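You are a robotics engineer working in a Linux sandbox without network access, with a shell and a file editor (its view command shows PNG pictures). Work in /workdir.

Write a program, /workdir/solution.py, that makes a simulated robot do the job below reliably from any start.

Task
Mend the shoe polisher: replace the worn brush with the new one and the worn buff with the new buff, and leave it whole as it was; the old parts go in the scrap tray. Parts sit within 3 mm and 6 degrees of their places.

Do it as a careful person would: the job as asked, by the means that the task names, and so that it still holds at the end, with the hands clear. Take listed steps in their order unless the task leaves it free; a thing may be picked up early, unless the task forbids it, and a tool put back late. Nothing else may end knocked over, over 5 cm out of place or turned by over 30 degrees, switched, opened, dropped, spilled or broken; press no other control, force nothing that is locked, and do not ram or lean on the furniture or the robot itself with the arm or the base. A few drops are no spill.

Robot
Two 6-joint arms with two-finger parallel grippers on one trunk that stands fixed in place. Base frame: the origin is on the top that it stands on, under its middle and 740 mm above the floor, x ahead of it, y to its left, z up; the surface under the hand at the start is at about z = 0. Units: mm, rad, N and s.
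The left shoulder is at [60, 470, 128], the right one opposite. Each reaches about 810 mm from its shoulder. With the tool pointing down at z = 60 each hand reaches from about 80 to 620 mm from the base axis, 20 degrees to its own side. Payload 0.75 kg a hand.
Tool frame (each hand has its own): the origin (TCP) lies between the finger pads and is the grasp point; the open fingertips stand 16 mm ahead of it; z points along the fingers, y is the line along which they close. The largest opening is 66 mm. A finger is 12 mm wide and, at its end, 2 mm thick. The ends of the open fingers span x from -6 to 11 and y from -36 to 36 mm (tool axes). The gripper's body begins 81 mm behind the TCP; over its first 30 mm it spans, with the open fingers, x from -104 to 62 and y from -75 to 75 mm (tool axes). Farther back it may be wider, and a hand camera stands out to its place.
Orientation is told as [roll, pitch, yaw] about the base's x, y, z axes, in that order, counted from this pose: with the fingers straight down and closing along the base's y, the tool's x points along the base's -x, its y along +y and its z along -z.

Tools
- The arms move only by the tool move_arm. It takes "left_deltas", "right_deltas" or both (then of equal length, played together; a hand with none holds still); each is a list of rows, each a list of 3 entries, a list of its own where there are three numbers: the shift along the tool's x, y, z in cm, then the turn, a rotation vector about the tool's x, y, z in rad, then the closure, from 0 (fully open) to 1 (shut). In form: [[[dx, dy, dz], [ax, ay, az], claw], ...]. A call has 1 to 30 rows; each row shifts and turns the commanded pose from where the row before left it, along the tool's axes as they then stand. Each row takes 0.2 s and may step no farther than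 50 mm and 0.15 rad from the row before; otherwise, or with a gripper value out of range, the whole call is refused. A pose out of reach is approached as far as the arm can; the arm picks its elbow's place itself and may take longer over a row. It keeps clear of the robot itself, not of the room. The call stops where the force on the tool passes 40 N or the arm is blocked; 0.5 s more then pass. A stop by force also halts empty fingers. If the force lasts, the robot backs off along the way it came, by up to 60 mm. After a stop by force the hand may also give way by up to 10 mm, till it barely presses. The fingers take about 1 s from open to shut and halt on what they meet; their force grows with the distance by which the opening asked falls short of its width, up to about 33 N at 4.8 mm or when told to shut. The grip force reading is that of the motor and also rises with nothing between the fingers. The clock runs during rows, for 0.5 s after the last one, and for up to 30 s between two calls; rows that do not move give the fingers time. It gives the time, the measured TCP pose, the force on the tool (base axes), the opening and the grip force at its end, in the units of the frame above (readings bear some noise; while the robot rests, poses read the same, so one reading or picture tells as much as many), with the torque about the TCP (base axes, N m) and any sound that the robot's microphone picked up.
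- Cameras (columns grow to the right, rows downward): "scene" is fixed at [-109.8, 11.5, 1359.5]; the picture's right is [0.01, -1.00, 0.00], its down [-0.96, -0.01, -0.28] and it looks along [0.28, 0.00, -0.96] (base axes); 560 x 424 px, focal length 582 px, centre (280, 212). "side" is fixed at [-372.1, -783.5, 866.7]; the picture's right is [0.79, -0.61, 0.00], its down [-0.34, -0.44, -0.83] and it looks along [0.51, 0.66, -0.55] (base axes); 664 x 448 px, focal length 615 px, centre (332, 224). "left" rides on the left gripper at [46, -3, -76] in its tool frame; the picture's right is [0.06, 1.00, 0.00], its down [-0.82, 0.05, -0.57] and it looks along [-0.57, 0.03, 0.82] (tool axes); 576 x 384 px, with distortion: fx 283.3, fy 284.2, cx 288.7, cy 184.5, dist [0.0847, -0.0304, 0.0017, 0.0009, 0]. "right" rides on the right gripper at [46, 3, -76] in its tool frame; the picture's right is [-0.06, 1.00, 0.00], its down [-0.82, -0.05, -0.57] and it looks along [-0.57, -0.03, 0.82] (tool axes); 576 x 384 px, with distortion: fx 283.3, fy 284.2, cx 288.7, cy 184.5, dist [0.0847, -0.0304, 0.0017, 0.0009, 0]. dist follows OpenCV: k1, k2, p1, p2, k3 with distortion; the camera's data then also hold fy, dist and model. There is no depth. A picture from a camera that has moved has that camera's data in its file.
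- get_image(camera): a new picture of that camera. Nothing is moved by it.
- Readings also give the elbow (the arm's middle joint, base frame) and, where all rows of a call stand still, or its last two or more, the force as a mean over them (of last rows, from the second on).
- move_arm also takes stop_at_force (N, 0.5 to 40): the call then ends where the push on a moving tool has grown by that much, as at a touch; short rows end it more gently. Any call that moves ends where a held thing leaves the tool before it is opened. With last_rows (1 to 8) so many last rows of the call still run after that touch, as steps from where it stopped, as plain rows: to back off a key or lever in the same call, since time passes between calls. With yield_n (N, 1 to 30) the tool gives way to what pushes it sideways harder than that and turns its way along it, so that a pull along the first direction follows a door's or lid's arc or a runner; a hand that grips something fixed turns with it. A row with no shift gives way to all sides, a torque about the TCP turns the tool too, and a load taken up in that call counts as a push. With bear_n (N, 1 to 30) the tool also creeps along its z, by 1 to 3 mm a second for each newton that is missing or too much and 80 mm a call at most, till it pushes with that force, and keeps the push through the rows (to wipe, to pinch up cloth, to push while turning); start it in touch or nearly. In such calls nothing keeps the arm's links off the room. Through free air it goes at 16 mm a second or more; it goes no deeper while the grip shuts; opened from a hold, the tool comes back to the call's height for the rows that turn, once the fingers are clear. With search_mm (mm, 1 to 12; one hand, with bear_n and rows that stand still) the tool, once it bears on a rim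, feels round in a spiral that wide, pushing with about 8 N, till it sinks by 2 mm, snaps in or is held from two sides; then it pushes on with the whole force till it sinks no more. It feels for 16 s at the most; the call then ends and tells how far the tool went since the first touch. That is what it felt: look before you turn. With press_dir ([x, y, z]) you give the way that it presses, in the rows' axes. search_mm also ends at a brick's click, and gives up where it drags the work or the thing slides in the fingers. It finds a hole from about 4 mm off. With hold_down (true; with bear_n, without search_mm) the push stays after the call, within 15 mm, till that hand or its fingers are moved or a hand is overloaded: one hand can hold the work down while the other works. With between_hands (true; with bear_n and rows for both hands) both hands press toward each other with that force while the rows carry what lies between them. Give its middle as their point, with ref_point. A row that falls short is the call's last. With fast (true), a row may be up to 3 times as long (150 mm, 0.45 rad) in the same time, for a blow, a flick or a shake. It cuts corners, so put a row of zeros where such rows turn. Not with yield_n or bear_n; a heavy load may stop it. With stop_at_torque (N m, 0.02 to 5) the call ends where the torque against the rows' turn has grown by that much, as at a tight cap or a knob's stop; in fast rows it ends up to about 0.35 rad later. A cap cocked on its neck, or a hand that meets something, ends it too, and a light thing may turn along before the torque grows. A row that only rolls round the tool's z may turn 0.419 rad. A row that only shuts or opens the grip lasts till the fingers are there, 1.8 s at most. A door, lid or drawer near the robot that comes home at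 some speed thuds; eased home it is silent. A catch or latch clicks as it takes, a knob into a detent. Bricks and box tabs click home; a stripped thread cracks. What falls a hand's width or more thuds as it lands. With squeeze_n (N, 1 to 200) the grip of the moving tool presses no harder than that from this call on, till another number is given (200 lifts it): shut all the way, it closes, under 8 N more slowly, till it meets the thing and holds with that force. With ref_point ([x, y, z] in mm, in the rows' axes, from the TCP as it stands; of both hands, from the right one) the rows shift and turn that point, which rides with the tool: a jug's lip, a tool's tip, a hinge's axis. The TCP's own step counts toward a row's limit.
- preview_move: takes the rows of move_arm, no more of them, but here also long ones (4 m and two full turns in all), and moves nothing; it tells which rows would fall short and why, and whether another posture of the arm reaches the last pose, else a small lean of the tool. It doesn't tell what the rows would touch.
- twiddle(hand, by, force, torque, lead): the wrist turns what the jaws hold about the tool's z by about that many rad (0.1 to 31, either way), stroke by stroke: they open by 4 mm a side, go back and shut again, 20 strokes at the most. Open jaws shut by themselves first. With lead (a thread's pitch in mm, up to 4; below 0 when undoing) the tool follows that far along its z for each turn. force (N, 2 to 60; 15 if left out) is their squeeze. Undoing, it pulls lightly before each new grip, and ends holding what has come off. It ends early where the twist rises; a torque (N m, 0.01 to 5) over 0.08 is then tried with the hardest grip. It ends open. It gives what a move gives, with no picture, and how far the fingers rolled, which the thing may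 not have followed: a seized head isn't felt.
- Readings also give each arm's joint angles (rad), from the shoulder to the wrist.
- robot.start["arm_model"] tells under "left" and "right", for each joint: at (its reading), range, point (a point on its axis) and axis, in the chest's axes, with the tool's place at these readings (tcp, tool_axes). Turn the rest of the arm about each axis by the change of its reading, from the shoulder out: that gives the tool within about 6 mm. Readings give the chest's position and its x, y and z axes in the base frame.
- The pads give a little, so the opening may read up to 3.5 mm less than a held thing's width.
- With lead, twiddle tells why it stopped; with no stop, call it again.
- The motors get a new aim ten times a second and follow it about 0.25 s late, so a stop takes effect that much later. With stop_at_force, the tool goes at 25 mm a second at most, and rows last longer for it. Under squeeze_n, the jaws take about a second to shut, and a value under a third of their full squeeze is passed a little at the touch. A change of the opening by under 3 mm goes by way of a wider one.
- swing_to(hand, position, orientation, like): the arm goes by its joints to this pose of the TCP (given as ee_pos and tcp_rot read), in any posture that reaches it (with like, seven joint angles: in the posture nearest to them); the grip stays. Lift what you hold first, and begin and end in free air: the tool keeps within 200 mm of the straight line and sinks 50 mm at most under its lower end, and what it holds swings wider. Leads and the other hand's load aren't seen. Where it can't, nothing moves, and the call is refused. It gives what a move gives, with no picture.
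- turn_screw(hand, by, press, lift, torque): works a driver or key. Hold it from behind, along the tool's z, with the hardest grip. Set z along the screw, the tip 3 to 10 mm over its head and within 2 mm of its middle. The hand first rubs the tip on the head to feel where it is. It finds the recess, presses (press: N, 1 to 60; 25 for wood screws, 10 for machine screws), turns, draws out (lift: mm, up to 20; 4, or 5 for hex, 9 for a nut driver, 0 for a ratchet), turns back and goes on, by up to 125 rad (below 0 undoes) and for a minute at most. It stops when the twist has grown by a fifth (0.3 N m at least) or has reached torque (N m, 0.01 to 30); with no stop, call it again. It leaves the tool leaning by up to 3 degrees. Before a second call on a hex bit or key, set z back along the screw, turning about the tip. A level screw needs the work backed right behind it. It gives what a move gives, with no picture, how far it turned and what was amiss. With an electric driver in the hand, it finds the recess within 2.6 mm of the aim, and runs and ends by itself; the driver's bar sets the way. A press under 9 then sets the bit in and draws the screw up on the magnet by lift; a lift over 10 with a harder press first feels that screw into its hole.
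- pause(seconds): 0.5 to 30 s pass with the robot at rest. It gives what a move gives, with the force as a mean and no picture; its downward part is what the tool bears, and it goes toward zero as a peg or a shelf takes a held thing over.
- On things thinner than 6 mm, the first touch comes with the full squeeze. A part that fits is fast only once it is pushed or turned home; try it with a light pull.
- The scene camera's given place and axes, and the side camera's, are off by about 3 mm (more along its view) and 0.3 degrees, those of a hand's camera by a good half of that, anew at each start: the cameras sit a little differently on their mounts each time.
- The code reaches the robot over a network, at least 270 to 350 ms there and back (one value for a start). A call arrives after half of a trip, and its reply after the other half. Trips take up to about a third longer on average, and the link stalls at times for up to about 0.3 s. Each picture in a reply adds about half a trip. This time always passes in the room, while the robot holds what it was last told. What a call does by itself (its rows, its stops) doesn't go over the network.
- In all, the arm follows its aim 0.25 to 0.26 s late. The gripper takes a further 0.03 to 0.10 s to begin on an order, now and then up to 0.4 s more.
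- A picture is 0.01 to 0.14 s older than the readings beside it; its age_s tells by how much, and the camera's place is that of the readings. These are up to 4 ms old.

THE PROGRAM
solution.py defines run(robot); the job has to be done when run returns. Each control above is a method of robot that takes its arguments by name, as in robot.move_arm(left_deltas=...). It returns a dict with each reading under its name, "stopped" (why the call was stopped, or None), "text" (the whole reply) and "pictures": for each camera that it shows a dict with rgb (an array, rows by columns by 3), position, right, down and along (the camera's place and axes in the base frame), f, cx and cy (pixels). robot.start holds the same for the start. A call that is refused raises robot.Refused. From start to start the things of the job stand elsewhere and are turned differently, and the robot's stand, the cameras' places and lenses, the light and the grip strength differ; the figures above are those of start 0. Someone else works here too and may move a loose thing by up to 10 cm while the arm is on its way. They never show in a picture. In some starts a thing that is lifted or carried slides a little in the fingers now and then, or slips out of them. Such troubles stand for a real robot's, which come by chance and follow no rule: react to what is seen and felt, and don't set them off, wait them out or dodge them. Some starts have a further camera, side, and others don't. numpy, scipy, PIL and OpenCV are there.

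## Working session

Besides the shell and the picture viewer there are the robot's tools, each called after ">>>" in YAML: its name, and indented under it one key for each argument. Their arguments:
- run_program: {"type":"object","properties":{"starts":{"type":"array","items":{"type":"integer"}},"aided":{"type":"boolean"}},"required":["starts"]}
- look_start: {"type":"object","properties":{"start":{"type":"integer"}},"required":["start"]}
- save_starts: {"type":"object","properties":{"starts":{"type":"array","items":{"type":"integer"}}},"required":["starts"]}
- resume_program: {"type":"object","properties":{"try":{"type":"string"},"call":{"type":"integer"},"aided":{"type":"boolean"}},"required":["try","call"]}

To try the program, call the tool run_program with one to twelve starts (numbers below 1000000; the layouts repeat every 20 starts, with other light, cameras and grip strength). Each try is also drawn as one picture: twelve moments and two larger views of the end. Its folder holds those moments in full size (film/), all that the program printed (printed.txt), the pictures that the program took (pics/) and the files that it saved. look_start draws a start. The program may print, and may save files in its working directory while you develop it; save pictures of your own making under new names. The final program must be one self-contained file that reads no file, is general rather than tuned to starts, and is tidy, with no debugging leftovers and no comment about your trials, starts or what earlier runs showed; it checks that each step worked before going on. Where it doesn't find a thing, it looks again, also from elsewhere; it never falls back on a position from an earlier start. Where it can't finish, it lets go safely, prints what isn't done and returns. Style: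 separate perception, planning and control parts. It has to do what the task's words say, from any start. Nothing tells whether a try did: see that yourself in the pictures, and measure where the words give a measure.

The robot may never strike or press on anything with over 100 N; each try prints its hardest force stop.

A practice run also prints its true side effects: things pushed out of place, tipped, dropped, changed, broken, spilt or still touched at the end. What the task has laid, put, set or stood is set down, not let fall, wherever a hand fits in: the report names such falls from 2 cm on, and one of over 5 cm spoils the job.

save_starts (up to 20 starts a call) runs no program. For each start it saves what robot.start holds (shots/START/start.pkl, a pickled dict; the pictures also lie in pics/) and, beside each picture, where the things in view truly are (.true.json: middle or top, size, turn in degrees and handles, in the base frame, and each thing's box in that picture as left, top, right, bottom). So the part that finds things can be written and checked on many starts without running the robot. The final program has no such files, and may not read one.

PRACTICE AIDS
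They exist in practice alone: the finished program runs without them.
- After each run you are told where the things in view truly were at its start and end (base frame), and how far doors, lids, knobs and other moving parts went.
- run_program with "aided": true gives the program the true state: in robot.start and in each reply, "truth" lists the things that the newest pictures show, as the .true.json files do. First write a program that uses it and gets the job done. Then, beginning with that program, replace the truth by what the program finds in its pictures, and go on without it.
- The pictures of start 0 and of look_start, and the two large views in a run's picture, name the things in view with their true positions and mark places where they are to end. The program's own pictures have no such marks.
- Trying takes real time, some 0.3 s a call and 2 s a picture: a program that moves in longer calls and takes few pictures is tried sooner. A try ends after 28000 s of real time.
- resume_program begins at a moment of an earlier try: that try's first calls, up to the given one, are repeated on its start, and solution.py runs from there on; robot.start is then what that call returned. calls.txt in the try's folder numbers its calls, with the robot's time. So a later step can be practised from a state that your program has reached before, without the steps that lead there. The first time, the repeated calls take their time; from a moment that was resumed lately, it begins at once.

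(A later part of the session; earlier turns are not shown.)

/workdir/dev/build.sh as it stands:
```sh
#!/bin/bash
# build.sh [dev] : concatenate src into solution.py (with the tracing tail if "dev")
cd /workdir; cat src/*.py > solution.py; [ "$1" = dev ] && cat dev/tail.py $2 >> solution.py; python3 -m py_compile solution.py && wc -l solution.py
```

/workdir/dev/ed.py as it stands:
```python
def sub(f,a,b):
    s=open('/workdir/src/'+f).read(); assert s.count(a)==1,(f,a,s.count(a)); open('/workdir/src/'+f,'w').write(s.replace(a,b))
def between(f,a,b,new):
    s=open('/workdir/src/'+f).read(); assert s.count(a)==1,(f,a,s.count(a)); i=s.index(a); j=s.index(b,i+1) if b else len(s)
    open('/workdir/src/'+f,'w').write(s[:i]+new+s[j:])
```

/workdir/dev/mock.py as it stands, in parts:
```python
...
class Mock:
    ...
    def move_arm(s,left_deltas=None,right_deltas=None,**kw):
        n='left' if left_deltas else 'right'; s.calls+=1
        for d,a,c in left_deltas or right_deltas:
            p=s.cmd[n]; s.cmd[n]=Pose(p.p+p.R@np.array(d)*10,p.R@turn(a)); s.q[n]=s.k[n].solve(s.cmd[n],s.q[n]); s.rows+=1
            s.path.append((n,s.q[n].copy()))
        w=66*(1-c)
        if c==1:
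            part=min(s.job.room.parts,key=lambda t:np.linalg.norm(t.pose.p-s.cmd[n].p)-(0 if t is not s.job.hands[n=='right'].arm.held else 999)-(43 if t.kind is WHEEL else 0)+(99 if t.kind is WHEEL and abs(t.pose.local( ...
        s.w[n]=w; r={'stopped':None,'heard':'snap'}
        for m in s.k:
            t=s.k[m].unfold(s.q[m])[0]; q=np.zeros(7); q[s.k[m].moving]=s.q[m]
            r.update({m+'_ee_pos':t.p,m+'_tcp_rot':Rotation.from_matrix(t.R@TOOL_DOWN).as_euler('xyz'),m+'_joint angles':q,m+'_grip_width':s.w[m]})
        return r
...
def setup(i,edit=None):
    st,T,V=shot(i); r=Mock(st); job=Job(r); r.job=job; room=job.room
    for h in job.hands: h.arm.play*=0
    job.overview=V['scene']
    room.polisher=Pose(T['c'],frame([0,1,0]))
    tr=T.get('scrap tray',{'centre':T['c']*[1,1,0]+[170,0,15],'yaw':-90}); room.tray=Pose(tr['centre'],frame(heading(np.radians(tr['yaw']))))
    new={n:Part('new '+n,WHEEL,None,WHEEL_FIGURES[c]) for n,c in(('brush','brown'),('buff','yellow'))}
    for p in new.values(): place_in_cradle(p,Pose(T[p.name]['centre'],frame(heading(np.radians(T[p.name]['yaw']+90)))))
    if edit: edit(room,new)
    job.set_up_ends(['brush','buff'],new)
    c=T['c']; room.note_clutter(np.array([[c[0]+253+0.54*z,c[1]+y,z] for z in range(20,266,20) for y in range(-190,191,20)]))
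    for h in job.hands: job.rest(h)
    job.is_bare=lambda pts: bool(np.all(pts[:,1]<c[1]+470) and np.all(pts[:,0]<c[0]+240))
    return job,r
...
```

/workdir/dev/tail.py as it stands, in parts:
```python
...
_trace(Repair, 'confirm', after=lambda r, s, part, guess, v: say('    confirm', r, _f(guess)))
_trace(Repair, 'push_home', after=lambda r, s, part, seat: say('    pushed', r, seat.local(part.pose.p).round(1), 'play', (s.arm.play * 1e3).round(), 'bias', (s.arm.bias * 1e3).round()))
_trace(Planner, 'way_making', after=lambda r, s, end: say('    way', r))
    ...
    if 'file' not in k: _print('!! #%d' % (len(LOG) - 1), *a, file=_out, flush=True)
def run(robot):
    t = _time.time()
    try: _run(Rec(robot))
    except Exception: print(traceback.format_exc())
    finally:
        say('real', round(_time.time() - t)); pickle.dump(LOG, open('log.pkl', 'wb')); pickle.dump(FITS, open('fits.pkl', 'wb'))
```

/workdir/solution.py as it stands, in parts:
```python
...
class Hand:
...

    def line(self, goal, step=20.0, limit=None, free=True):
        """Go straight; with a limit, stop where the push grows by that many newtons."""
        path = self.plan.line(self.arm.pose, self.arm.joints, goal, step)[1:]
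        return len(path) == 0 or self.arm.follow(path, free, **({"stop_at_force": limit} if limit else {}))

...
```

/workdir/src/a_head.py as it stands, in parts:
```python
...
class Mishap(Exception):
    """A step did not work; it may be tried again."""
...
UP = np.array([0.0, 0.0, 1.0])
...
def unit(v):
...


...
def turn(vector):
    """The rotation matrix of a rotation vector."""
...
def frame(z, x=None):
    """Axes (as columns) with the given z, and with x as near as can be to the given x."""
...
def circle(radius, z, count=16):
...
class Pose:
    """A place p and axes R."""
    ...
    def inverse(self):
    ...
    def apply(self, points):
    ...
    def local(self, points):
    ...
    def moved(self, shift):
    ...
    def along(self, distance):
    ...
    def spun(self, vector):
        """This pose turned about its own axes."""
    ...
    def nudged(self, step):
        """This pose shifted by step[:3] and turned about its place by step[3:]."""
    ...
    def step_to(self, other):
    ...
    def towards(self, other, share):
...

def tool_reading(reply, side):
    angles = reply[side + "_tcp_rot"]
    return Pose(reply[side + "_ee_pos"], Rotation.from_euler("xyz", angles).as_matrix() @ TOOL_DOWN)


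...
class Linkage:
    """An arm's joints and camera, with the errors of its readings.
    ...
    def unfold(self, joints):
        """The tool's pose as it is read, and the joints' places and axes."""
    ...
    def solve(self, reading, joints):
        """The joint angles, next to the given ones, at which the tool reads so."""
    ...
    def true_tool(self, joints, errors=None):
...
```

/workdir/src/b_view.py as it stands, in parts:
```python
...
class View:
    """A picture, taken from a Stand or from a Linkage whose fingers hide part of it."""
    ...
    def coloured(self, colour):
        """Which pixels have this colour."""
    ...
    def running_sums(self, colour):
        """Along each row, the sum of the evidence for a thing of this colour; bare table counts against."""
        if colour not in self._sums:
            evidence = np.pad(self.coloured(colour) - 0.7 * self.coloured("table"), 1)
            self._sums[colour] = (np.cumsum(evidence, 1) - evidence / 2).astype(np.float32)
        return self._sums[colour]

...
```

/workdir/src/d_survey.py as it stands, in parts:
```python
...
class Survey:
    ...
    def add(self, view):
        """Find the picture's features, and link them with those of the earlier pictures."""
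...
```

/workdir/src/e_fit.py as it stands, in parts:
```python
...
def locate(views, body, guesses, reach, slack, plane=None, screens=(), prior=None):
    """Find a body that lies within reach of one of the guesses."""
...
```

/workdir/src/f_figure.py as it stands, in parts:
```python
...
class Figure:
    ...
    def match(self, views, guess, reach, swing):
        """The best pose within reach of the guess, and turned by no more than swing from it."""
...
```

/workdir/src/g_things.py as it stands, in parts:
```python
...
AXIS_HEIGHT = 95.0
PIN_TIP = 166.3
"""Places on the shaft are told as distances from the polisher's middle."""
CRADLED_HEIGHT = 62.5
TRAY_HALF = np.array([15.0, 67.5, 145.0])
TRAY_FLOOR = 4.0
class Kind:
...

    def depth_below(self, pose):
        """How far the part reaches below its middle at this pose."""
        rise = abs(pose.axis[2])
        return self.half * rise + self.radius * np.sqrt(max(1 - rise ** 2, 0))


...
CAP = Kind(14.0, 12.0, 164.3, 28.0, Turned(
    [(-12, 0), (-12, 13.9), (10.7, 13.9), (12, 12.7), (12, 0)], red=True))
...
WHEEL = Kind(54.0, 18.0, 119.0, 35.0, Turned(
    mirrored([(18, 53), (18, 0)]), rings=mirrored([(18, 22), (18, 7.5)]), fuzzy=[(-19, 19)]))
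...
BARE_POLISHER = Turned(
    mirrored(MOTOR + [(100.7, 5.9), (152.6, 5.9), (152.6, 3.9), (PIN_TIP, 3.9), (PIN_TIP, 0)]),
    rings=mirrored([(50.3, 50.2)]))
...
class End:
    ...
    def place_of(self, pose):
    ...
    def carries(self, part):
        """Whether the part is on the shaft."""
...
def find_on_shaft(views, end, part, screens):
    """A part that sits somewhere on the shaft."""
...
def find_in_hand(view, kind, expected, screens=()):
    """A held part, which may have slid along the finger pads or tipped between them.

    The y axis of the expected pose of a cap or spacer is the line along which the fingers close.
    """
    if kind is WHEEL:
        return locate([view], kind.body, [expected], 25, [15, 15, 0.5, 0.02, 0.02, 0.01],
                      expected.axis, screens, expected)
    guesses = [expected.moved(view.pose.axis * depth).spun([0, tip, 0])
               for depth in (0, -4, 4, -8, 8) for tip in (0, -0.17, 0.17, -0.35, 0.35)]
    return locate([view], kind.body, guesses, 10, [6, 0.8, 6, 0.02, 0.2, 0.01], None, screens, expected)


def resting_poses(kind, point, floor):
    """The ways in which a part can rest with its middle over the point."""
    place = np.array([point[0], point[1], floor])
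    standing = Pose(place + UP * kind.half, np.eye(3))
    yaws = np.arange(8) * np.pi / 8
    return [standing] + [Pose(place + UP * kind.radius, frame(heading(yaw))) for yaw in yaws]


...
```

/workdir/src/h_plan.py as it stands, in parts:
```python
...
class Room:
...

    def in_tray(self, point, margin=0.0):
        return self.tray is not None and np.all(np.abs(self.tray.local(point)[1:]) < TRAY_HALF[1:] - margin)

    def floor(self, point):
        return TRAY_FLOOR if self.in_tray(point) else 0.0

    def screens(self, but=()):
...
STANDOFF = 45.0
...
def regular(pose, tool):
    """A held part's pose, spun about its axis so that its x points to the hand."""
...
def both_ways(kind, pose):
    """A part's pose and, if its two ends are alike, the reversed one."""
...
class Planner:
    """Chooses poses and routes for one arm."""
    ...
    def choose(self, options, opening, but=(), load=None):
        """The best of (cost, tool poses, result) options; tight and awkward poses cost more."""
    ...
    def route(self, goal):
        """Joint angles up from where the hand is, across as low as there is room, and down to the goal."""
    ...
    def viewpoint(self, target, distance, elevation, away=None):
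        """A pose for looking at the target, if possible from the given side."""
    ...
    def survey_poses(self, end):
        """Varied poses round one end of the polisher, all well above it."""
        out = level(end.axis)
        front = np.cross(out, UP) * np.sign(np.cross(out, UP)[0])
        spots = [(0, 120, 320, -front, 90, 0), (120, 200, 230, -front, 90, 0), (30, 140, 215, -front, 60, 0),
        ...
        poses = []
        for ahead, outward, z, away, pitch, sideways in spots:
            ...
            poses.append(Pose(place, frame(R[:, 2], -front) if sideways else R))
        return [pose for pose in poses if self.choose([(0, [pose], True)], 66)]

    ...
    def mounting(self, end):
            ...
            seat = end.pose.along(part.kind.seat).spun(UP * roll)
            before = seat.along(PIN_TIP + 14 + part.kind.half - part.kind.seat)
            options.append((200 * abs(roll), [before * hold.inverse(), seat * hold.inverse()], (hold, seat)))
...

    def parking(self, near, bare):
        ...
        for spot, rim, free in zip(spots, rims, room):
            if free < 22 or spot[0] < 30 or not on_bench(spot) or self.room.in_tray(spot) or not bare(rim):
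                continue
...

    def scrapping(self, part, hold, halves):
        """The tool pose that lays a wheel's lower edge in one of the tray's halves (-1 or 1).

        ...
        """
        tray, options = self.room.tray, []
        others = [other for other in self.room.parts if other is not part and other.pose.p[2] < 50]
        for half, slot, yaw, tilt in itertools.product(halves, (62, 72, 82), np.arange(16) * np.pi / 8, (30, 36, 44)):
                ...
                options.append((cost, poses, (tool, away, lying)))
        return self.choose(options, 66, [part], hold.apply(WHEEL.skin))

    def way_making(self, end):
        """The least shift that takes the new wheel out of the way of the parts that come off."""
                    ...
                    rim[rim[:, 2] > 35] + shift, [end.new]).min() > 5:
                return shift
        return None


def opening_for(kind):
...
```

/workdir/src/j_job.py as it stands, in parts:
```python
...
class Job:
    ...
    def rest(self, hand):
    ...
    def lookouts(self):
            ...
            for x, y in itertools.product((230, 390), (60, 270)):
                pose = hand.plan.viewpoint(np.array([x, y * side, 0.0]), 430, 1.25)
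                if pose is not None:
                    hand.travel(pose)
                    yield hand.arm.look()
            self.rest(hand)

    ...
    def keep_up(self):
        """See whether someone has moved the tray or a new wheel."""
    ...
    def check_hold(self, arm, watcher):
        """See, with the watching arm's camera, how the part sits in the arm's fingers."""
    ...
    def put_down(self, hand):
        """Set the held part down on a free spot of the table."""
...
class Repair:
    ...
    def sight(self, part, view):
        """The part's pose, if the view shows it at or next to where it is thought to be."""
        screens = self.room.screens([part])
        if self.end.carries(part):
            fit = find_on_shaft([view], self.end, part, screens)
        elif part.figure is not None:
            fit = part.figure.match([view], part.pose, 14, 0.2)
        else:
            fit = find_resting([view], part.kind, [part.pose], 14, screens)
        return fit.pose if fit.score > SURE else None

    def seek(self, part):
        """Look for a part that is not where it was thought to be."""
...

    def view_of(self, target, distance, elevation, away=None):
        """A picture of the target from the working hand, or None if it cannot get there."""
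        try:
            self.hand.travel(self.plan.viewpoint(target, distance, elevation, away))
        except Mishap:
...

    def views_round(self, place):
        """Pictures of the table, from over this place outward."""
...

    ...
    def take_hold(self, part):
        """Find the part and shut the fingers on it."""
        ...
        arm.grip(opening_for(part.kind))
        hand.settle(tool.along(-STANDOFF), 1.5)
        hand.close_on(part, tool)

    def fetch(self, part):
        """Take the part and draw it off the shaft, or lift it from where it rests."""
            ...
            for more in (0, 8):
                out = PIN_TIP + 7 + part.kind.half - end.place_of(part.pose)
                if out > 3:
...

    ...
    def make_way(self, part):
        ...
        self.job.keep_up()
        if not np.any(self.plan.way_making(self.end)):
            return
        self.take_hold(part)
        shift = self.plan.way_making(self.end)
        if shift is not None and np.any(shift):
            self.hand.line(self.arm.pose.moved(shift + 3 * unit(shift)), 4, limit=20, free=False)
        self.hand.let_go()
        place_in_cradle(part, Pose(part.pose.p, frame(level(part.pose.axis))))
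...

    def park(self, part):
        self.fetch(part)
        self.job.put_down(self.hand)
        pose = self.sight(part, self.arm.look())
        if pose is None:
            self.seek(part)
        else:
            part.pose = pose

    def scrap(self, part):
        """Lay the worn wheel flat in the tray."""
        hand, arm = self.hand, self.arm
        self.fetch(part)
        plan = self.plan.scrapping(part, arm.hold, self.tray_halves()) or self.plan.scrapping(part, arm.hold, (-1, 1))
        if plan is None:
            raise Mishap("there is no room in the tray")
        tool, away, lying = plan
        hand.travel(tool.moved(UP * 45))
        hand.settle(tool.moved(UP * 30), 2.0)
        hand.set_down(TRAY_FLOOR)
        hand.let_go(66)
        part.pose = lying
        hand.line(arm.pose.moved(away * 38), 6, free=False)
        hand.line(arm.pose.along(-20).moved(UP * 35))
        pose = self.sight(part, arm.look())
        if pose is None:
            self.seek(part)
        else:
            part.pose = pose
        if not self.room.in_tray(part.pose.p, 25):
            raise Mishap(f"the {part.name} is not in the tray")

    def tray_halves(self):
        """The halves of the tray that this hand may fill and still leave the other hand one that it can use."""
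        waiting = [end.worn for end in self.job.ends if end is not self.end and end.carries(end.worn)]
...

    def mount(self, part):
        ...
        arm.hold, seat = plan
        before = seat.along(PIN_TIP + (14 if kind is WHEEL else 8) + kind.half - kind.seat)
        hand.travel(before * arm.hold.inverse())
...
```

```bash
cd /workdir && cat > src/i_control.py <<'E'


# =============================================================================
# Control
# =============================================================================
PLAY = np.array([5.4, 8.7, 8.1, 2.5, 2.0, 4.8]) * 1e-3
"""How far friction leaves each moving joint behind its aim."""


class Arm:
    """Moves one arm by its joint angles, making up for their play and for the sag of the tool."""

    def __init__(self, robot, side):
        self.robot, self.side = robot, side
        self.linkage = Linkage(robot.start, side)
        self.closure, self.held, self.hold = 0.0, None, None
        self.aim, self.sag = tool_reading(robot.start, side), np.zeros(6)
        self._read(robot.start)

    @property
    def pose(self):
        return self.linkage.true_tool(self.joints)

    def _read(self, reply):
        self.reading = tool_reading(reply, self.side)
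        angles = np.array(reply[self.side + "_joint angles"])[self.linkage.moving]
        self.joints = self.linkage.solve(self.reading, angles)
        self.opening = reply[self.side + "_grip_width"]
        self.force = np.array(reply[self.side + "_contact_force"])
        self.heard = str(reply.get("heard") or "")

    def _send(self, aims, closure=None, **options):
        """Command these tool poses in turn, then the closure; tell whether the call ran to its end."""
        rows, passed = [], [self.aim]
        for aim in aims:
            span = passed[-1].step_to(aim)
            count = int(max(np.linalg.norm(span[:3]) / 45, np.linalg.norm(span[3:]) / 0.135)) + 1
            for _ in range(count):
                shift, spin = span.reshape(2, 3) @ passed[-1].R / count
                rows.append([(shift / 10).tolist(), spin.tolist(), self.closure])
                passed.append(passed[-1].nudged(span / count))
        if closure is not None:
            self.closure = closure
            rows.append([[0, 0, 0], [0, 0, 0], closure])
        self.aim, stopped = passed[-1], None
        while rows and not stopped:
            reply = self.robot.move_arm(**{self.side + "_deltas": rows[:30]}, **options)
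            rows, stopped = rows[30:], reply["stopped"]
            self._read(reply)
        if stopped:
            self.aim = nearest_on(passed, self.reading.p) if "row's line" in stopped else self.reading
        self._follow_load()
        return not stopped

    def _follow_load(self):
        part = self.held
        if part is not None:
            part.pose = self.pose * self.hold
            if self.opening < 0.5 * part.kind.width:
                self.held, part.lost = None, True
                raise Mishap(f"the {part.name} slipped out of the fingers")

    def follow(self, path, free=True, **options):
        """Go through these joint angles; free says that nothing is touched on the way."""
        aims, way, passed = [], np.zeros(6), self.joints
        for joints, coming in zip(path, [*path[1:], path[-1]]):
            moves = np.abs(coming - passed) > 0.001
            way, passed = np.where(moves, np.sign(coming - passed), way), np.where(moves, joints, passed)
            aims.append(self.linkage.unfold(joints + PLAY * way)[0].nudged(self.sag))
        gain = 0.95 if np.abs(path - self.joints).max() > 0.2 else 0.6
        if not self._send(aims, **options):
            return False
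        if free:
            self.sag += gain * self.reading.step_to(self.linkage.unfold(path[-1])[0])
            self.sag /= max(1, np.linalg.norm(self.sag[:3]) / 15, np.linalg.norm(self.sag[3:]) / 0.06)
        return True

    def grip(self, opening):
        """Stop pressing on whatever is touched, then move the fingers."""
        self._send([self.reading.nudged(self.sag)], float(np.clip(1 - opening / 66, 0, 1)))

    def feel_in(self, direction):
        """Press this way, feel round for a hole and push into it; tell whether one was found."""
        start = self.reading
        self._send([self.aim], bear_n=10, search_mm=3, press_dir=(direction @ self.pose.R).tolist())
        return (self.reading.p - start.p) @ direction > 8

    def look(self):
        picture = self.robot.get_image(camera=self.side)["pictures"][self.side]
        return View(picture, self.linkage, self.joints, self.opening)


class Hand:
    """An arm with its planner: the moves from which the job is made."""

    def __init__(self, room, arm, other):
        self.arm, self.plan = arm, Planner(room, arm, other)

    def miss(self, goal):
        span = self.arm.pose.step_to(goal)
        return max(np.linalg.norm(span[:3]), 60 * np.linalg.norm(span[3:]))

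    def travel(self, goal):
        """Go to a pose in free air, round whatever stands between."""
        if goal is None:
            raise Mishap("no pose was found that the arm can take")
        arrived = self.miss(goal) < 4 or self.arm.follow(self.plan.route(goal))
        if not (arrived and self.miss(goal) < 40 and self.settle(goal, 8)):
            raise Mishap("the arm was held up on its way")

    def line(self, goal, step=20.0, limit=None, free=True):
        """Go straight; with a limit, stop where the push grows by that many newtons."""
        path = self.plan.line(self.arm.pose, self.arm.joints, goal, step)[1:]
        return len(path) == 0 or self.arm.follow(path, free, **({"stop_at_force": limit} if limit else {}))

    def settle(self, goal, tolerance):
        """Correct the pose a few times; tell whether it is then within the tolerance."""
        for _ in range(3):
            if self.miss(goal) > tolerance:
                self.line(goal)
        return self.miss(goal) <= tolerance

    def approach(self, goal, limit):
        """Go straight and exactly to a pose close to something; tell whether the way was free."""
        if not (self.line(goal.towards(self.arm.pose, 0.2), 5, limit) and self.line(goal, 4, limit)):
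            return False
        return self.settle(goal, 1.0) or self.miss(goal) < 4

    def press(self, direction, force):
        """Press this way, step by step, until something snaps in or bears that force."""
        start = self.arm.pose
        for depth in np.arange(4, 20, 2):
            self.line(start.moved(direction * depth), free=False)
            if "snap" in self.arm.heard or -self.arm.force @ direction > force:
                return

    def close_on(self, part, tool):
        """From its standoff, put the fingers round a part and shut them."""
        arm, standoff = self.arm, self.arm.pose
        if self.approach(tool, 15):
            arm.grip(0)
            if -4 < arm.opening - part.kind.width < 2:
                arm.held, arm.hold = part, arm.pose.inverse() * regular(part.pose, arm.pose)
                arm.hold.p[1] = 0.0
                return
            arm.grip(opening_for(part.kind))
        self.line(standoff, free=False)
        raise Mishap(f"the fingers did not get hold of the {part.name}")

    def let_go(self, opening=None):
        part, self.arm.held = self.arm.held, None
        self.arm.grip(opening or opening_for(part.kind))

    def withdraw(self):
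        self.line(self.arm.pose.along(-STANDOFF))

    def set_down(self, floor):
        """Lower the held part until the ground, at this height, bears it."""
        arm, part = self.arm, self.arm.held

        def gap():
            return part.pose.p[2] - part.kind.depth_below(part.pose) - floor

        tool = arm.pose.moved(-UP * gap())
        self.line(tool.moved(UP * 10), 5, limit=8)
        self.line(tool.moved(-UP), 2, limit=8, free=False)
        if gap() > 8:
            self.line(tool.moved(UP * 45), free=False)
            raise Mishap(f"something lies under the {part.name}")
E
cat > /tmp/e.py <<'E'
exec(open('/workdir/dev/ed.py').read())
sub('a_head.py','''def tool_reading(''','''def nearest_on(poses, point):
    """The pose on the line through these poses that comes nearest to the point."""
    line = [a.towards(b, share) for a, b in zip(poses, poses[1:]) for share in np.linspace(0, 1, 11)]
    return min(line, key=lambda pose: np.linalg.norm(pose.p - point))


def tool_reading(''')
sub('b_view.py','''            evidence = np.pad(self.coloured(colour) - 0.7 * self.coloured("table"), 1)
''','''            filled = cv2.morphologyEx(self.coloured(colour).astype(np.uint8), cv2.MORPH_CLOSE, np.ones((7, 7)))
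            evidence = np.pad(np.where(self.coloured("table"), -0.7, filled), 1)
''')
sub('g_things.py','''PIN_TIP = 166.3
''','''SHOULDER, PIN_TIP = 152.6, 166.3
''')
sub('g_things.py','[(100.7, 5.9), (152.6, 5.9), (152.6, 3.9), (PIN_TIP','[(100.7, 5.9), (SHOULDER, 5.9), (SHOULDER, 3.9), (PIN_TIP')
between('g_things.py','''    guesses = [expected.moved(view.pose.axis * depth).spun''','''def resting_poses''','''    guesses = [expected.moved(view.pose.axis * depth) for depth in (0, -4, 4, -8, 8)]
    slid = locate([view], kind.body, guesses, 10, [3, 0.8, 3, 0.02, 0.02, 0.01], None, screens, expected)
    guesses = [guess.spun([0, tip, 0]) for guess in guesses for tip in (-0.17, 0.17, -0.35, 0.35)]
    tipped = locate([view], kind.body, guesses, 10, [6, 0.8, 6, 0.02, 0.2, 0.01], None, screens, expected)
    return tipped if tipped.score > slid.score + 0.05 else slid


''')
# planning: tray
sub('h_plan.py','''    def in_tray(self, point, margin=0.0):
        return self.tray is not None and np.all(np.abs(self.tray.local(point)[1:]) < TRAY_HALF[1:] - margin)

    def floor(self, point):
        return TRAY_FLOOR if self.in_tray(point) else 0.0
''','''    def within_tray(self, points):
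        """How far inside the tray's walls the outermost of the points is."""
        return np.min(TRAY_HALF[1:] - 3 - np.abs(self.tray.local(points)[..., 1:]))

    def floor(self, point):
        return TRAY_FLOOR if self.within_tray(point) > 0 else 0.0
''')
sub('h_plan.py','self.room.in_tray(spot) or','self.room.floor(spot) > 0 or')
between('h_plan.py','''        tray, options = self.room.tray, []
''','''        return self.choose(options, 66''','''        room, options = self.room, []
        others = [other for other in room.parts if other is not part and other.pose.p[2] < 50]
        for half, slot, yaw, tilt in itertools.product(
                halves, range(40, 85, 6), np.arange(16) * np.pi / 8, np.radians([30, 36, 44])):
            away, c, s = turn(UP * yaw) @ room.tray.axis, np.cos(tilt), np.sin(tilt)
            up_face, face = away * c + UP * s, UP * c - away * s
            edge = room.tray.along(half * slot).p * [1, 1, 0] + UP * TRAY_FLOOR - away * WHEEL.radius
            wheel = Pose(edge + up_face * WHEEL.radius + face * WHEEL.half, frame(face, up_face))
            lying = Pose(edge + away * (WHEEL.radius - 8) + UP * WHEEL.half, np.eye(3))
            skin = wheel.apply(WHEEL.skin)
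            inside = min(room.within_tray(skin[skin[:, 2] < 36]),
                         room.within_tray(edge + away * WHEEL.radius + circle(WHEEL.radius, 0)))
            if inside < 2:
                continue
            gap = min([np.linalg.norm((other.pose.p - lying.p)[:2]) - other.kind.radius for other in others] + [99])
            cost = 0.5 * np.linalg.norm(lying.p - self.linkage.shoulder) + 350 * tilt + 90 * abs(np.sin(yaw))
            cost += 30 * max(WHEEL.radius + 12 - gap, 0) + 25 * max(9 - inside, 0) - 5 * slot
            for way in both_ways(WHEEL, wheel):
                tool = way * hold.inverse()
                poses = [tool, tool.moved(away * 40), tool.moved(UP * 50)]
                options.append((cost, poses, (tool, away, lying)))
''')
sub('h_plan.py','before = seat.along(PIN_TIP + 14 + part.kind.half - part.kind.seat)','before = seat.along(part.kind.short_of(PIN_TIP + 13))')
sub('g_things.py','''    def depth_below(self, pose):''','''    def short_of(self, place):
        """How far the part is from its seat when its inner face is at this place on the shaft."""
        return place + self.half - self.seat

    def depth_below(self, pose):''')
sub('h_plan.py','''        return [pose for pose in poses if self.choose([(0, [pose], True)], 66)]''','''        return [pose for pose in poses if self.choose([(0, [pose], True)], 66)]''')
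# job
sub('j_job.py','''                pose = hand.plan.viewpoint(np.array([x, y * side, 0.0]), 430, 1.25)
                if pose is not None:
                    hand.travel(pose)
                    yield hand.arm.look()
''','''                view = hand.view_from(hand.plan.viewpoint(np.array([x, y * side, 0.0]), 430, 1.25))
                if view is not None:
                    yield view
''')
sub('j_job.py','''            hand.travel(pose)
            survey.add(hand.arm.look())
''','''            view = hand.view_from(pose)
            if view is not None:
                survey.add(view)
''')
between('j_job.py','''    def view_of(self''','''    def views_round''','''    def view_of(self, target, distance, elevation, away=None):
        return self.hand.view_from(self.plan.viewpoint(target, distance, elevation, away))

''')
sub('i_control.py','''    def line(self, goal, step''','''    def view_from(self, pose):
        """A picture from this tool pose, or None if the arm cannot get there."""
        try:
            self.travel(pose)
        except Mishap:
            return None
        return self.arm.look()

    def line(self, goal, step''')
sub('j_job.py','''        if self.end.carries(part):
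            fit = find_on_shaft([view], self.end, part, screens)
        elif part.figure is not None:
            fit = part.figure.match([view], part.pose, 14, 0.2)
''','''        if part.figure is not None:
            fit = part.figure.match([view], part.pose, 14, 0.2)
        elif self.end.carries(part):
            fit = find_on_shaft([view], self.end, part, screens)
''')
sub('j_job.py','''        hand.settle(tool.along(-STANDOFF), 1.5)
''','''        hand.settle(tool.along(-STANDOFF), 3)
''')
sub('j_job.py','''                out = PIN_TIP + 7 + part.kind.half - end.place_of(part.pose)''','''                out = PIN_TIP + 7 + part.kind.half - end.place_of(part.pose)''')
between('j_job.py','''    def scrap(self, part):''','''    def tray_halves''','''    def scrap(self, part):
        """Lay the worn wheel flat in the tray."""
        hand, arm, room = self.hand, self.arm, self.room
        self.fetch(part)
        tray = None
        while tray is not room.tray:
            tray = room.tray
            plan = self.plan.scrapping(part, arm.hold, self.tray_halves())
            plan = plan or self.plan.scrapping(part, arm.hold, (-1, 1))
            if plan is None:
                raise Mishap("there is no room in the tray")
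            tool, away, lying = plan
            hand.travel(tool.moved(UP * 45))
            self.job.keep_up()
        hand.settle(tool.moved(UP * 40), 2.0)
        hand.set_down(TRAY_FLOOR)
        hand.let_go(66)
        part.pose = lying
        hand.line(arm.pose.moved(away * 38), 6, free=False)
        hand.line(arm.pose.along(-20).moved(UP * 35))
        self.locate(part)
        if room.within_tray(part.pose.p) < 25:
            raise Mishap(f"the {part.name} is not in the tray")

''')
sub('j_job.py','''        self.job.put_down(self.hand)
        pose = self.sight(part, self.arm.look())
        if pose is None:
            self.seek(part)
        else:
            part.pose = pose
''','''        self.job.put_down(self.hand)
        self.locate(part)
''')
sub('j_job.py','''    def seek(self, part):''','''    def locate(self, part):
        """See where a part that was just let go has come to rest."""
        pose = self.sight(part, self.arm.look())
        if pose is None:
            self.seek(part)
        else:
            part.pose = pose

    def seek(self, part):''')
between('j_job.py','''        before = seat.along(PIN_TIP + (14''','''def run(robot)''','''        before = seat.along(kind.short_of(PIN_TIP + 13))
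        hand.travel(before * arm.hold.inverse())
        for aside in PROBES:
            self.job.check_hold(arm, self.helper.arm if kind is WHEEL else arm)
            offset = seat.R @ np.append(aside, 0)
            hand.settle(before.moved(offset) * arm.hold.inverse(), 1.5)
            if self.push_home(part, seat.moved(offset)):
                break
            hand.line(before * arm.hold.inverse(), 5, free=False)
        else:
            raise Mishap(f"the {part.name} does not go onto the shaft")
        hand.let_go()
        part.pose = end.pose.along(end.place_of(part.pose))
        hand.withdraw()
        pose = self.sight(part, arm.look())
        if pose is None or end.place_of(pose) > kind.seat + (1.5 if kind is CAP else 6):
            raise Mishap(f"the {part.name} is not in its place")
        self.job.rest(self.helper)

    def push_home(self, part, seat):
        """Bring the held part over the pin and to its seat; tell whether it got there."""
        hand, arm, kind = self.hand, self.arm, part.kind
        tool = seat * arm.hold.inverse()

        def short():
            return self.end.place_of(part.pose) - kind.seat

        def push(aim, limit):
            hand.line(tool.moved(seat.axis * aim), 3, limit, free=False)

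        gate = kind.short_of(PIN_TIP if kind is CAP else SHOULDER)
        if not hand.approach(tool.moved(seat.axis * (gate + 3.5)), 12):
            return False
        push(4 if kind is CAP else -2, 12)
        if short() > gate - 5 and not (kind is WHEEL and arm.feel_in(-seat.axis)):
            return False
        if kind is CAP:
            hand.press(-seat.axis, 22)
            return True
        if short() > 2:
            push(-2, 18)
        return short() < 3.5


PROBES = [(0, 0), (0, 0), (1.5, 0), (-1.5, 0), (0, 1.5), (0, -1.5)]


''')
sub('j_job.py','''        if not np.any(self.plan.way_making(self.end)):
            return
        self.take_hold(part)
        shift = self.plan.way_making(self.end)
        if shift is not None and np.any(shift):
            self.hand.line(self.arm.pose.moved(shift + 3 * unit(shift)), 4, limit=20, free=False)
''','''        if np.linalg.norm(self.plan.way_making(self.end)) < 6:
            return
        self.take_hold(part)
        shift = self.plan.way_making(self.end)
        if np.any(shift):
            self.hand.line(self.arm.pose.moved(shift + 3 * unit(shift)), 4, limit=20, free=False)
''')
sub('h_plan.py','''                return shift
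        return None
''','''                return shift
        return np.zeros(3)
''')
E
python3 /tmp/e.py && sed -i "s/'play', (s.arm.play \* 1e3).round(), 'bias', (s.arm.bias \* 1e3).round()/'sag', (s.arm.sag * [1,1,1,1e3,1e3,1e3]).round(1)/" dev/tail.py && sed -i "s/^Arm._learn=.*/PLAY=PLAY*0/; s/^    for h in job.hands: h.arm.play\*=0//; s/r={'stopped':None,'heard':'snap'}/r={'stopped':None,'heard':'snap','left_contact_force':[0,0,0],'right_contact_force':[0,0,0]}/" dev/mock.py && cat dev/mockall.sh && dev/mockall.sh
```

```text
cd /workdir; export OMP_NUM_THREADS=1 OPENBLAS_NUM_THREADS=1
(timeout 560 python3 dev/mock.py 0 1 2 3 4 5 6 7 8 9 > v/m1.txt 2>&1 &  timeout 560 python3 dev/mock.py 10 11 12 13 14 15 16 17 18 19 > v/m2.txt 2>&1; wait); cat v/m1.txt v/m2.txt | uniq -c | cut -c7- | sed 's/array//g'bash: dev/mockall.sh: Permission denied
```

```bash
cd /workdir && bash dev/mockall.sh | cut -c1-330
```

```text
1 layout 0 [235.  25.] [([403., 326.]), ([ 274., -289.])] survey [9, 9]
1    170 calls 1281 rows 16s cap@92,226 a[6 0] q[-0.7  1.1 -0.7] | spa@205,309 a[-3 -6] q[0.8 1.1 0.8] | bru@404,104 a[ 0 -7] q[0.9 0.8 0. ] | cap@118,-180 a[6 3] q[-1.1  0.8 -1. ] | spa@41,-255 a[6 0] q[-0.6  1.2 -0.6] | buf@404,-54 a[0 7] q[0.9 0.8 0.1]
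1 layout 1 [285.  25.] [([387., 355.]), ([ 498., -277.])] survey [9, 9]
1    170 calls 1274 rows 19s cap@155,230 a[-6 -3] q[0.7 1.1 0.8] | spa@40,177 a[ 6 -3] q[-0.9  1.  -0.9] | bru@455,104 a[ 0 -7] q[0.9 0.9 0. ] | cap@155,-180 a[-6  3] q[0.8 1.1 0.9] | spa@255,-233 a[-3  6] q[0.9 1.  0.9] | buf@455,-54 a[0 7] q[0.9 0.9 0.2]
1 layout 2 [235. -25.] [([349., 215.]), ([ 355., -244.])] survey [9, 9]
1    170 calls 1246 rows 16s cap@118,180 a[ 6 -3] q[-1.1  0.8 -1. ] | spa@205,285 a[-3 -6] q[0.8 1.  0.8] | bru@404,-73 a[ 0 -7] q[0.7 0.8 0.5] | cap@91,-226 a[6 0] q[-0.7  1.1 -0.7] | spa@205,-309 a[-3  6] q[0.8 1.1 0.8] | buf@404,23 a[0 7] q[0.8 0.8 0.4]
1 layout 3 [235. -75.] [([225., 252.]), ([ 315., -390.])] survey [8, 9]
1    173 calls 1424 rows 18s cap@40,156 a[ 6 -3] q[-0.9  0.9 -1. ] | spa@67,257 a[6 0] q[-0.6  1.2 -0.7] | bru@404,4 a[ 0 -7] q[0.8 0.8 0.3] | cap@118,-250 a[6 0] q[-0.8  1.1 -0.8] | spa@42,-149 a[6 3] q[-0.9  0.9 -1. ] | buf@404,-154 a[0 7] q[ 1.   0.9 -0.1]
1 layout 4 [235.  25.] [([397., 231.]), ([ 287., -319.])] survey [9, 9]
1    171 calls 1291 rows 17s cap@92,227 a[6 0] q[-0.7  1.1 -0.7] | spa@205,283 a[-3 -6] q[0.8 1.  0.8] | bru@389,17 a[-1 -7] q[0.9 0.9 0.1] | cap@119,-180 a[6 3] q[-1.1  0.8 -1. ] | spa@41,-255 a[6 0] q[-0.6  1.2 -0.6] | buf@369,-143 a[-2  8] q[ 1.1  1.1 -0.4]
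1 layout 5 [235.  25.] [([279., 282.]), ([ 286., -353.])] survey [9, 9]
1    174 calls 1370 rows 17s cap@91,226 a[6 0] q[-0.7  1.1 -0.7] | spa@42,151 a[ 6 -3] q[-0.9  0.9 -1. ] | bru@404,104 a[ 0 -7] q[0.9 0.8 0. ] | cap@119,-180 a[6 3] q[-1.1  0.8 -1. ] | spa@41,-255 a[6 0] q[-0.6  1.2 -0.6] | buf@405,-54 a[0 7] q[0.9 0.8 0.1]
1 layout 6 [285. -25.] [([360., 342.]), ([ 425., -354.])] survey [9, 9]
1    175 calls 1417 rows 19s cap@154,180 a[-6 -3] q[0.8 1.1 0.9] | spa@39,229 a[6 0] q[-0.6  1.2 -0.7] | bru@432,-35 a[ 1 -8] q[1.  0.7 0.2] | cap@155,-230 a[-6  3] q[0.7 1.1 0.8] | spa@40,-177 a[6 3] q[-0.9  1.  -0.9] | buf@429,-198 a[6 7] q[2.2 0.4 2.3]
1 layout 7 [285.  25.] [([316., 270.]), ([ 338., -319.])] survey [9, 9]
1    180 calls 1366 rows 17s cap@143,178 a[ 6 -3] q[-1.1  0.7 -1.1] | spa@39,227 a[6 0] q[-0.6  1.2 -0.7] | bru@437,19 a[-1 -7] q[0.8 1.  0.2] | cap@152,-156 a[-3  6] q[1.1 0.7 1.1] | spa@91,-254 a[6 0] q[-0.7  1.1 -0.7] | buf@422,-147 a[-2  8] q[ 1.   1.2 -0.4]
1 layout 8 [235.  25.] [([280., 312.]), ([ 401., -284.])] survey [9, 9]
1    173 calls 1318 rows 18s cap@92,227 a[6 0] q[-0.7  1.1 -0.7] | spa@42,151 a[ 6 -3] q[-0.9  0.9 -1. ] | bru@405,104 a[ 0 -7] q[0.9 0.8 0. ] | cap@105,-180 a[-6  3] q[0.9 1.  0.9] | spa@205,-259 a[-3  6] q[0.9 1.  0.9] | buf@405,-54 a[0 7] q[0.9 0.8 0.1]
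1 layout 9 [ 285. -125.] [([384., 216.]), ([ 480., -425.])] survey [6, 9]
1    174 calls 1300 rows 24s cap@154,80 a[-6 -3] q[0.8 1.1 1.1] | spa@101,183 a[-6 -3] q[0.9 1.  0.9] | bru@454,-45 a[ 0 -7] q[0.7 0.9 0.5] | cap@169,-297 a[ 6 -3] q[-0.6  1.2 -0.6] | spa@65,-249 a[6 0] q[-0.7  1.2 -0.7] | buf@455,-204 a[0 7] q[ 0.9  1.  -0.2]
1 layout 10 [ 285. -125.] [([324., 235.]), ([ 351., -415.])] survey [6, 9]
1    177 calls 1454 rows 20s cap@65,158 a[ 6 -3] q[-1.   0.9 -1. ] | spa@143,259 a[6 0] q[-0.8  1.  -0.8] | bru@257,64 a[ 6 -6] q[-1.9  0.6  0.7] | cap@116,-248 a[6 0] q[-0.8  1.1 -0.8] | spa@40,-173 a[6 3] q[-0.9  1.  -0.9] | buf@414,-13 a[-4  8] q[1.1 1.3 2.9]
1 layout 11 [185.  25.] [([191., 312.]), ([ 215., -196.])] survey [9, 9]
1    180 calls 1400 rows 14s cap@68,227 a[6 0] q[-0.7  1.2 -0.7] | spa@44,151 a[ 6 -3] q[-0.9  0.9 -1. ] | bru@341,162 a[-1 -8] q[ 1.2  1.  -0.4] | cap@42,-154 a[6 3] q[-0.9  0.9 -1. ] | spa@69,-254 a[6 0] q[-0.7  1.2 -0.7] | buf@316,-16 a[1 8] q[ 1.4  0.4 -0.1]
1 layout 12 [ 285. -125.] [([468., 196.]), ([ 332., -442.])] survey [6, 9]
1    174 calls 1318 rows 21s cap@155,80 a[-6 -3] q[0.8 1.1 1.1] | spa@255,133 a[-3 -6] q[0.9 0.9 1.1] | bru@455,-45 a[ 0 -7] q[0.7 0.9 0.5] | cap@168,-297 a[ 6 -3] q[-0.6  1.2 -0.6] | spa@65,-248 a[6 0] q[-0.7  1.2 -0.7] | buf@449,-213 a[3 7] q[ 1.3  0.7 -0.3]
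1 layout 13 [235. -75.] [([262., 226.]), ([ 322., -363.])] survey [8, 9]
1    173 calls 1381 rows 17s cap@40,156 a[ 6 -3] q[-0.9  0.9 -1. ] | spa@93,256 a[6 0] q[-0.7  1.1 -0.7] | bru@405,4 a[ 0 -7] q[0.8 0.8 0.3] | cap@118,-251 a[6 0] q[-0.8  1.1 -0.8] | spa@42,-149 a[6 3] q[-0.9  0.9 -1. ] | buf@404,-154 a[0 7] q[ 1.   0.9 -0.1]
1 layout 14 [285.  25.] [([398., 375.]), ([ 323., -285.])] survey [9, 9]
1    172 calls 1327 rows 17s cap@154,230 a[-6 -3] q[0.7 1.1 0.8] | spa@40,177 a[ 6 -3] q[-0.9  1.  -0.9] | bru@416,141 a[ 1 -7] q[1.  0.8 0. ] | cap@169,-154 a[6 3] q[-1.1  0.7 -1.2] | spa@65,-229 a[6 0] q[-0.7  1.2 -0.7] | buf@428,-20 a[2 8] q[ 1.5  0.5 -0.3]
1 layout 15 [285. -25.] [([363., 271.]), ([ 279., -252.])] survey [9, 9]
1    181 calls 1387 rows 19s cap@169,154 a[ 6 -3] q[-1.1  0.7 -1.2] | spa@65,228 a[6 0] q[-0.7  1.2 -0.7] | bru@438,10 a[ 1 -8] q[1.1 0.7 0.1] | cap@142,-178 a[6 3] q[-1.1  0.7 -1.1] | spa@39,-226 a[6 0] q[-0.6  1.2 -0.7] | buf@427,97 a[-1  8] q[0.9 0.9 0.3]
1 layout 16 [285.  25.] [([398., 387.]), ([ 311., -206.])] survey [9, 9]
1    182 calls 1372 rows 17s cap@154,230 a[-6 -3] q[0.7 1.1 0.8] | spa@40,177 a[ 6 -3] q[-0.9  1.  -0.9] | bru@454,104 a[ 0 -7] q[0.9 0.9 0. ] | cap@169,-154 a[6 3] q[-1.1  0.7 -1.2] | spa@65,-229 a[6 0] q[-0.7  1.2 -0.7] | buf@455,-54 a[0 7] q[0.8 0.9 0.2]
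1 layout 17 [285. -25.] [([501., 280.]), ([ 304., -309.])] survey [9, 9]
1    170 calls 1262 rows 18s cap@155,180 a[-6 -3] q[0.8 1.1 0.9] | spa@255,233 a[-3 -6] q[0.9 1.  0.9] | bru@455,54 a[ 0 -7] q[0.9 0.9 0.2] | cap@143,-178 a[6 3] q[-1.1  0.7 -1.1] | spa@39,-226 a[6 0] q[-0.6  1.2 -0.7] | buf@455,-104 a[0 7] q[0.9 0.9 0. ]
1 layout 18 [235. -75.] [([258., 146.]), ([ 295., -421.])] survey [8, 9]
1    182 calls 1430 rows 18s cap@41,156 a[ 6 -3] q[-0.9  0.9 -1. ] | spa@93,256 a[6 0] q[-0.7  1.1 -0.7] | bru@405,4 a[ 0 -7] q[0.8 0.8 0.3] | cap@118,-251 a[6 0] q[-0.8  1.1 -0.8] | spa@42,-149 a[6 3] q[-0.9  0.9 -1. ] | buf@405,-154 a[0 7] q[ 1.   0.9 -0.1]
1 layout 19 [285. -75.] [([346., 264.]), ([ 307., -325.])] survey [8, 9]
1    183 calls 1396 rows 23s cap@129,130 a[-6 -3] q[0.8 1.  1. ] | spa@169,231 a[6 0] q[-0.9  1.  -0.9] | bru@439,-33 a[ 2 -8] q[1.  0.6 0.3] | cap@167,-250 a[6 0] q[-0.9  1.  -0.9] | spa@66,-201 a[6 3] q[-0.9  0.9 -0.9] | buf@419,57 a[-1  7] q[0.8 1.1 0.3]
```

```bash
cd /workdir && bash dev/build.sh dev
```

```text
1969 solution.py
```

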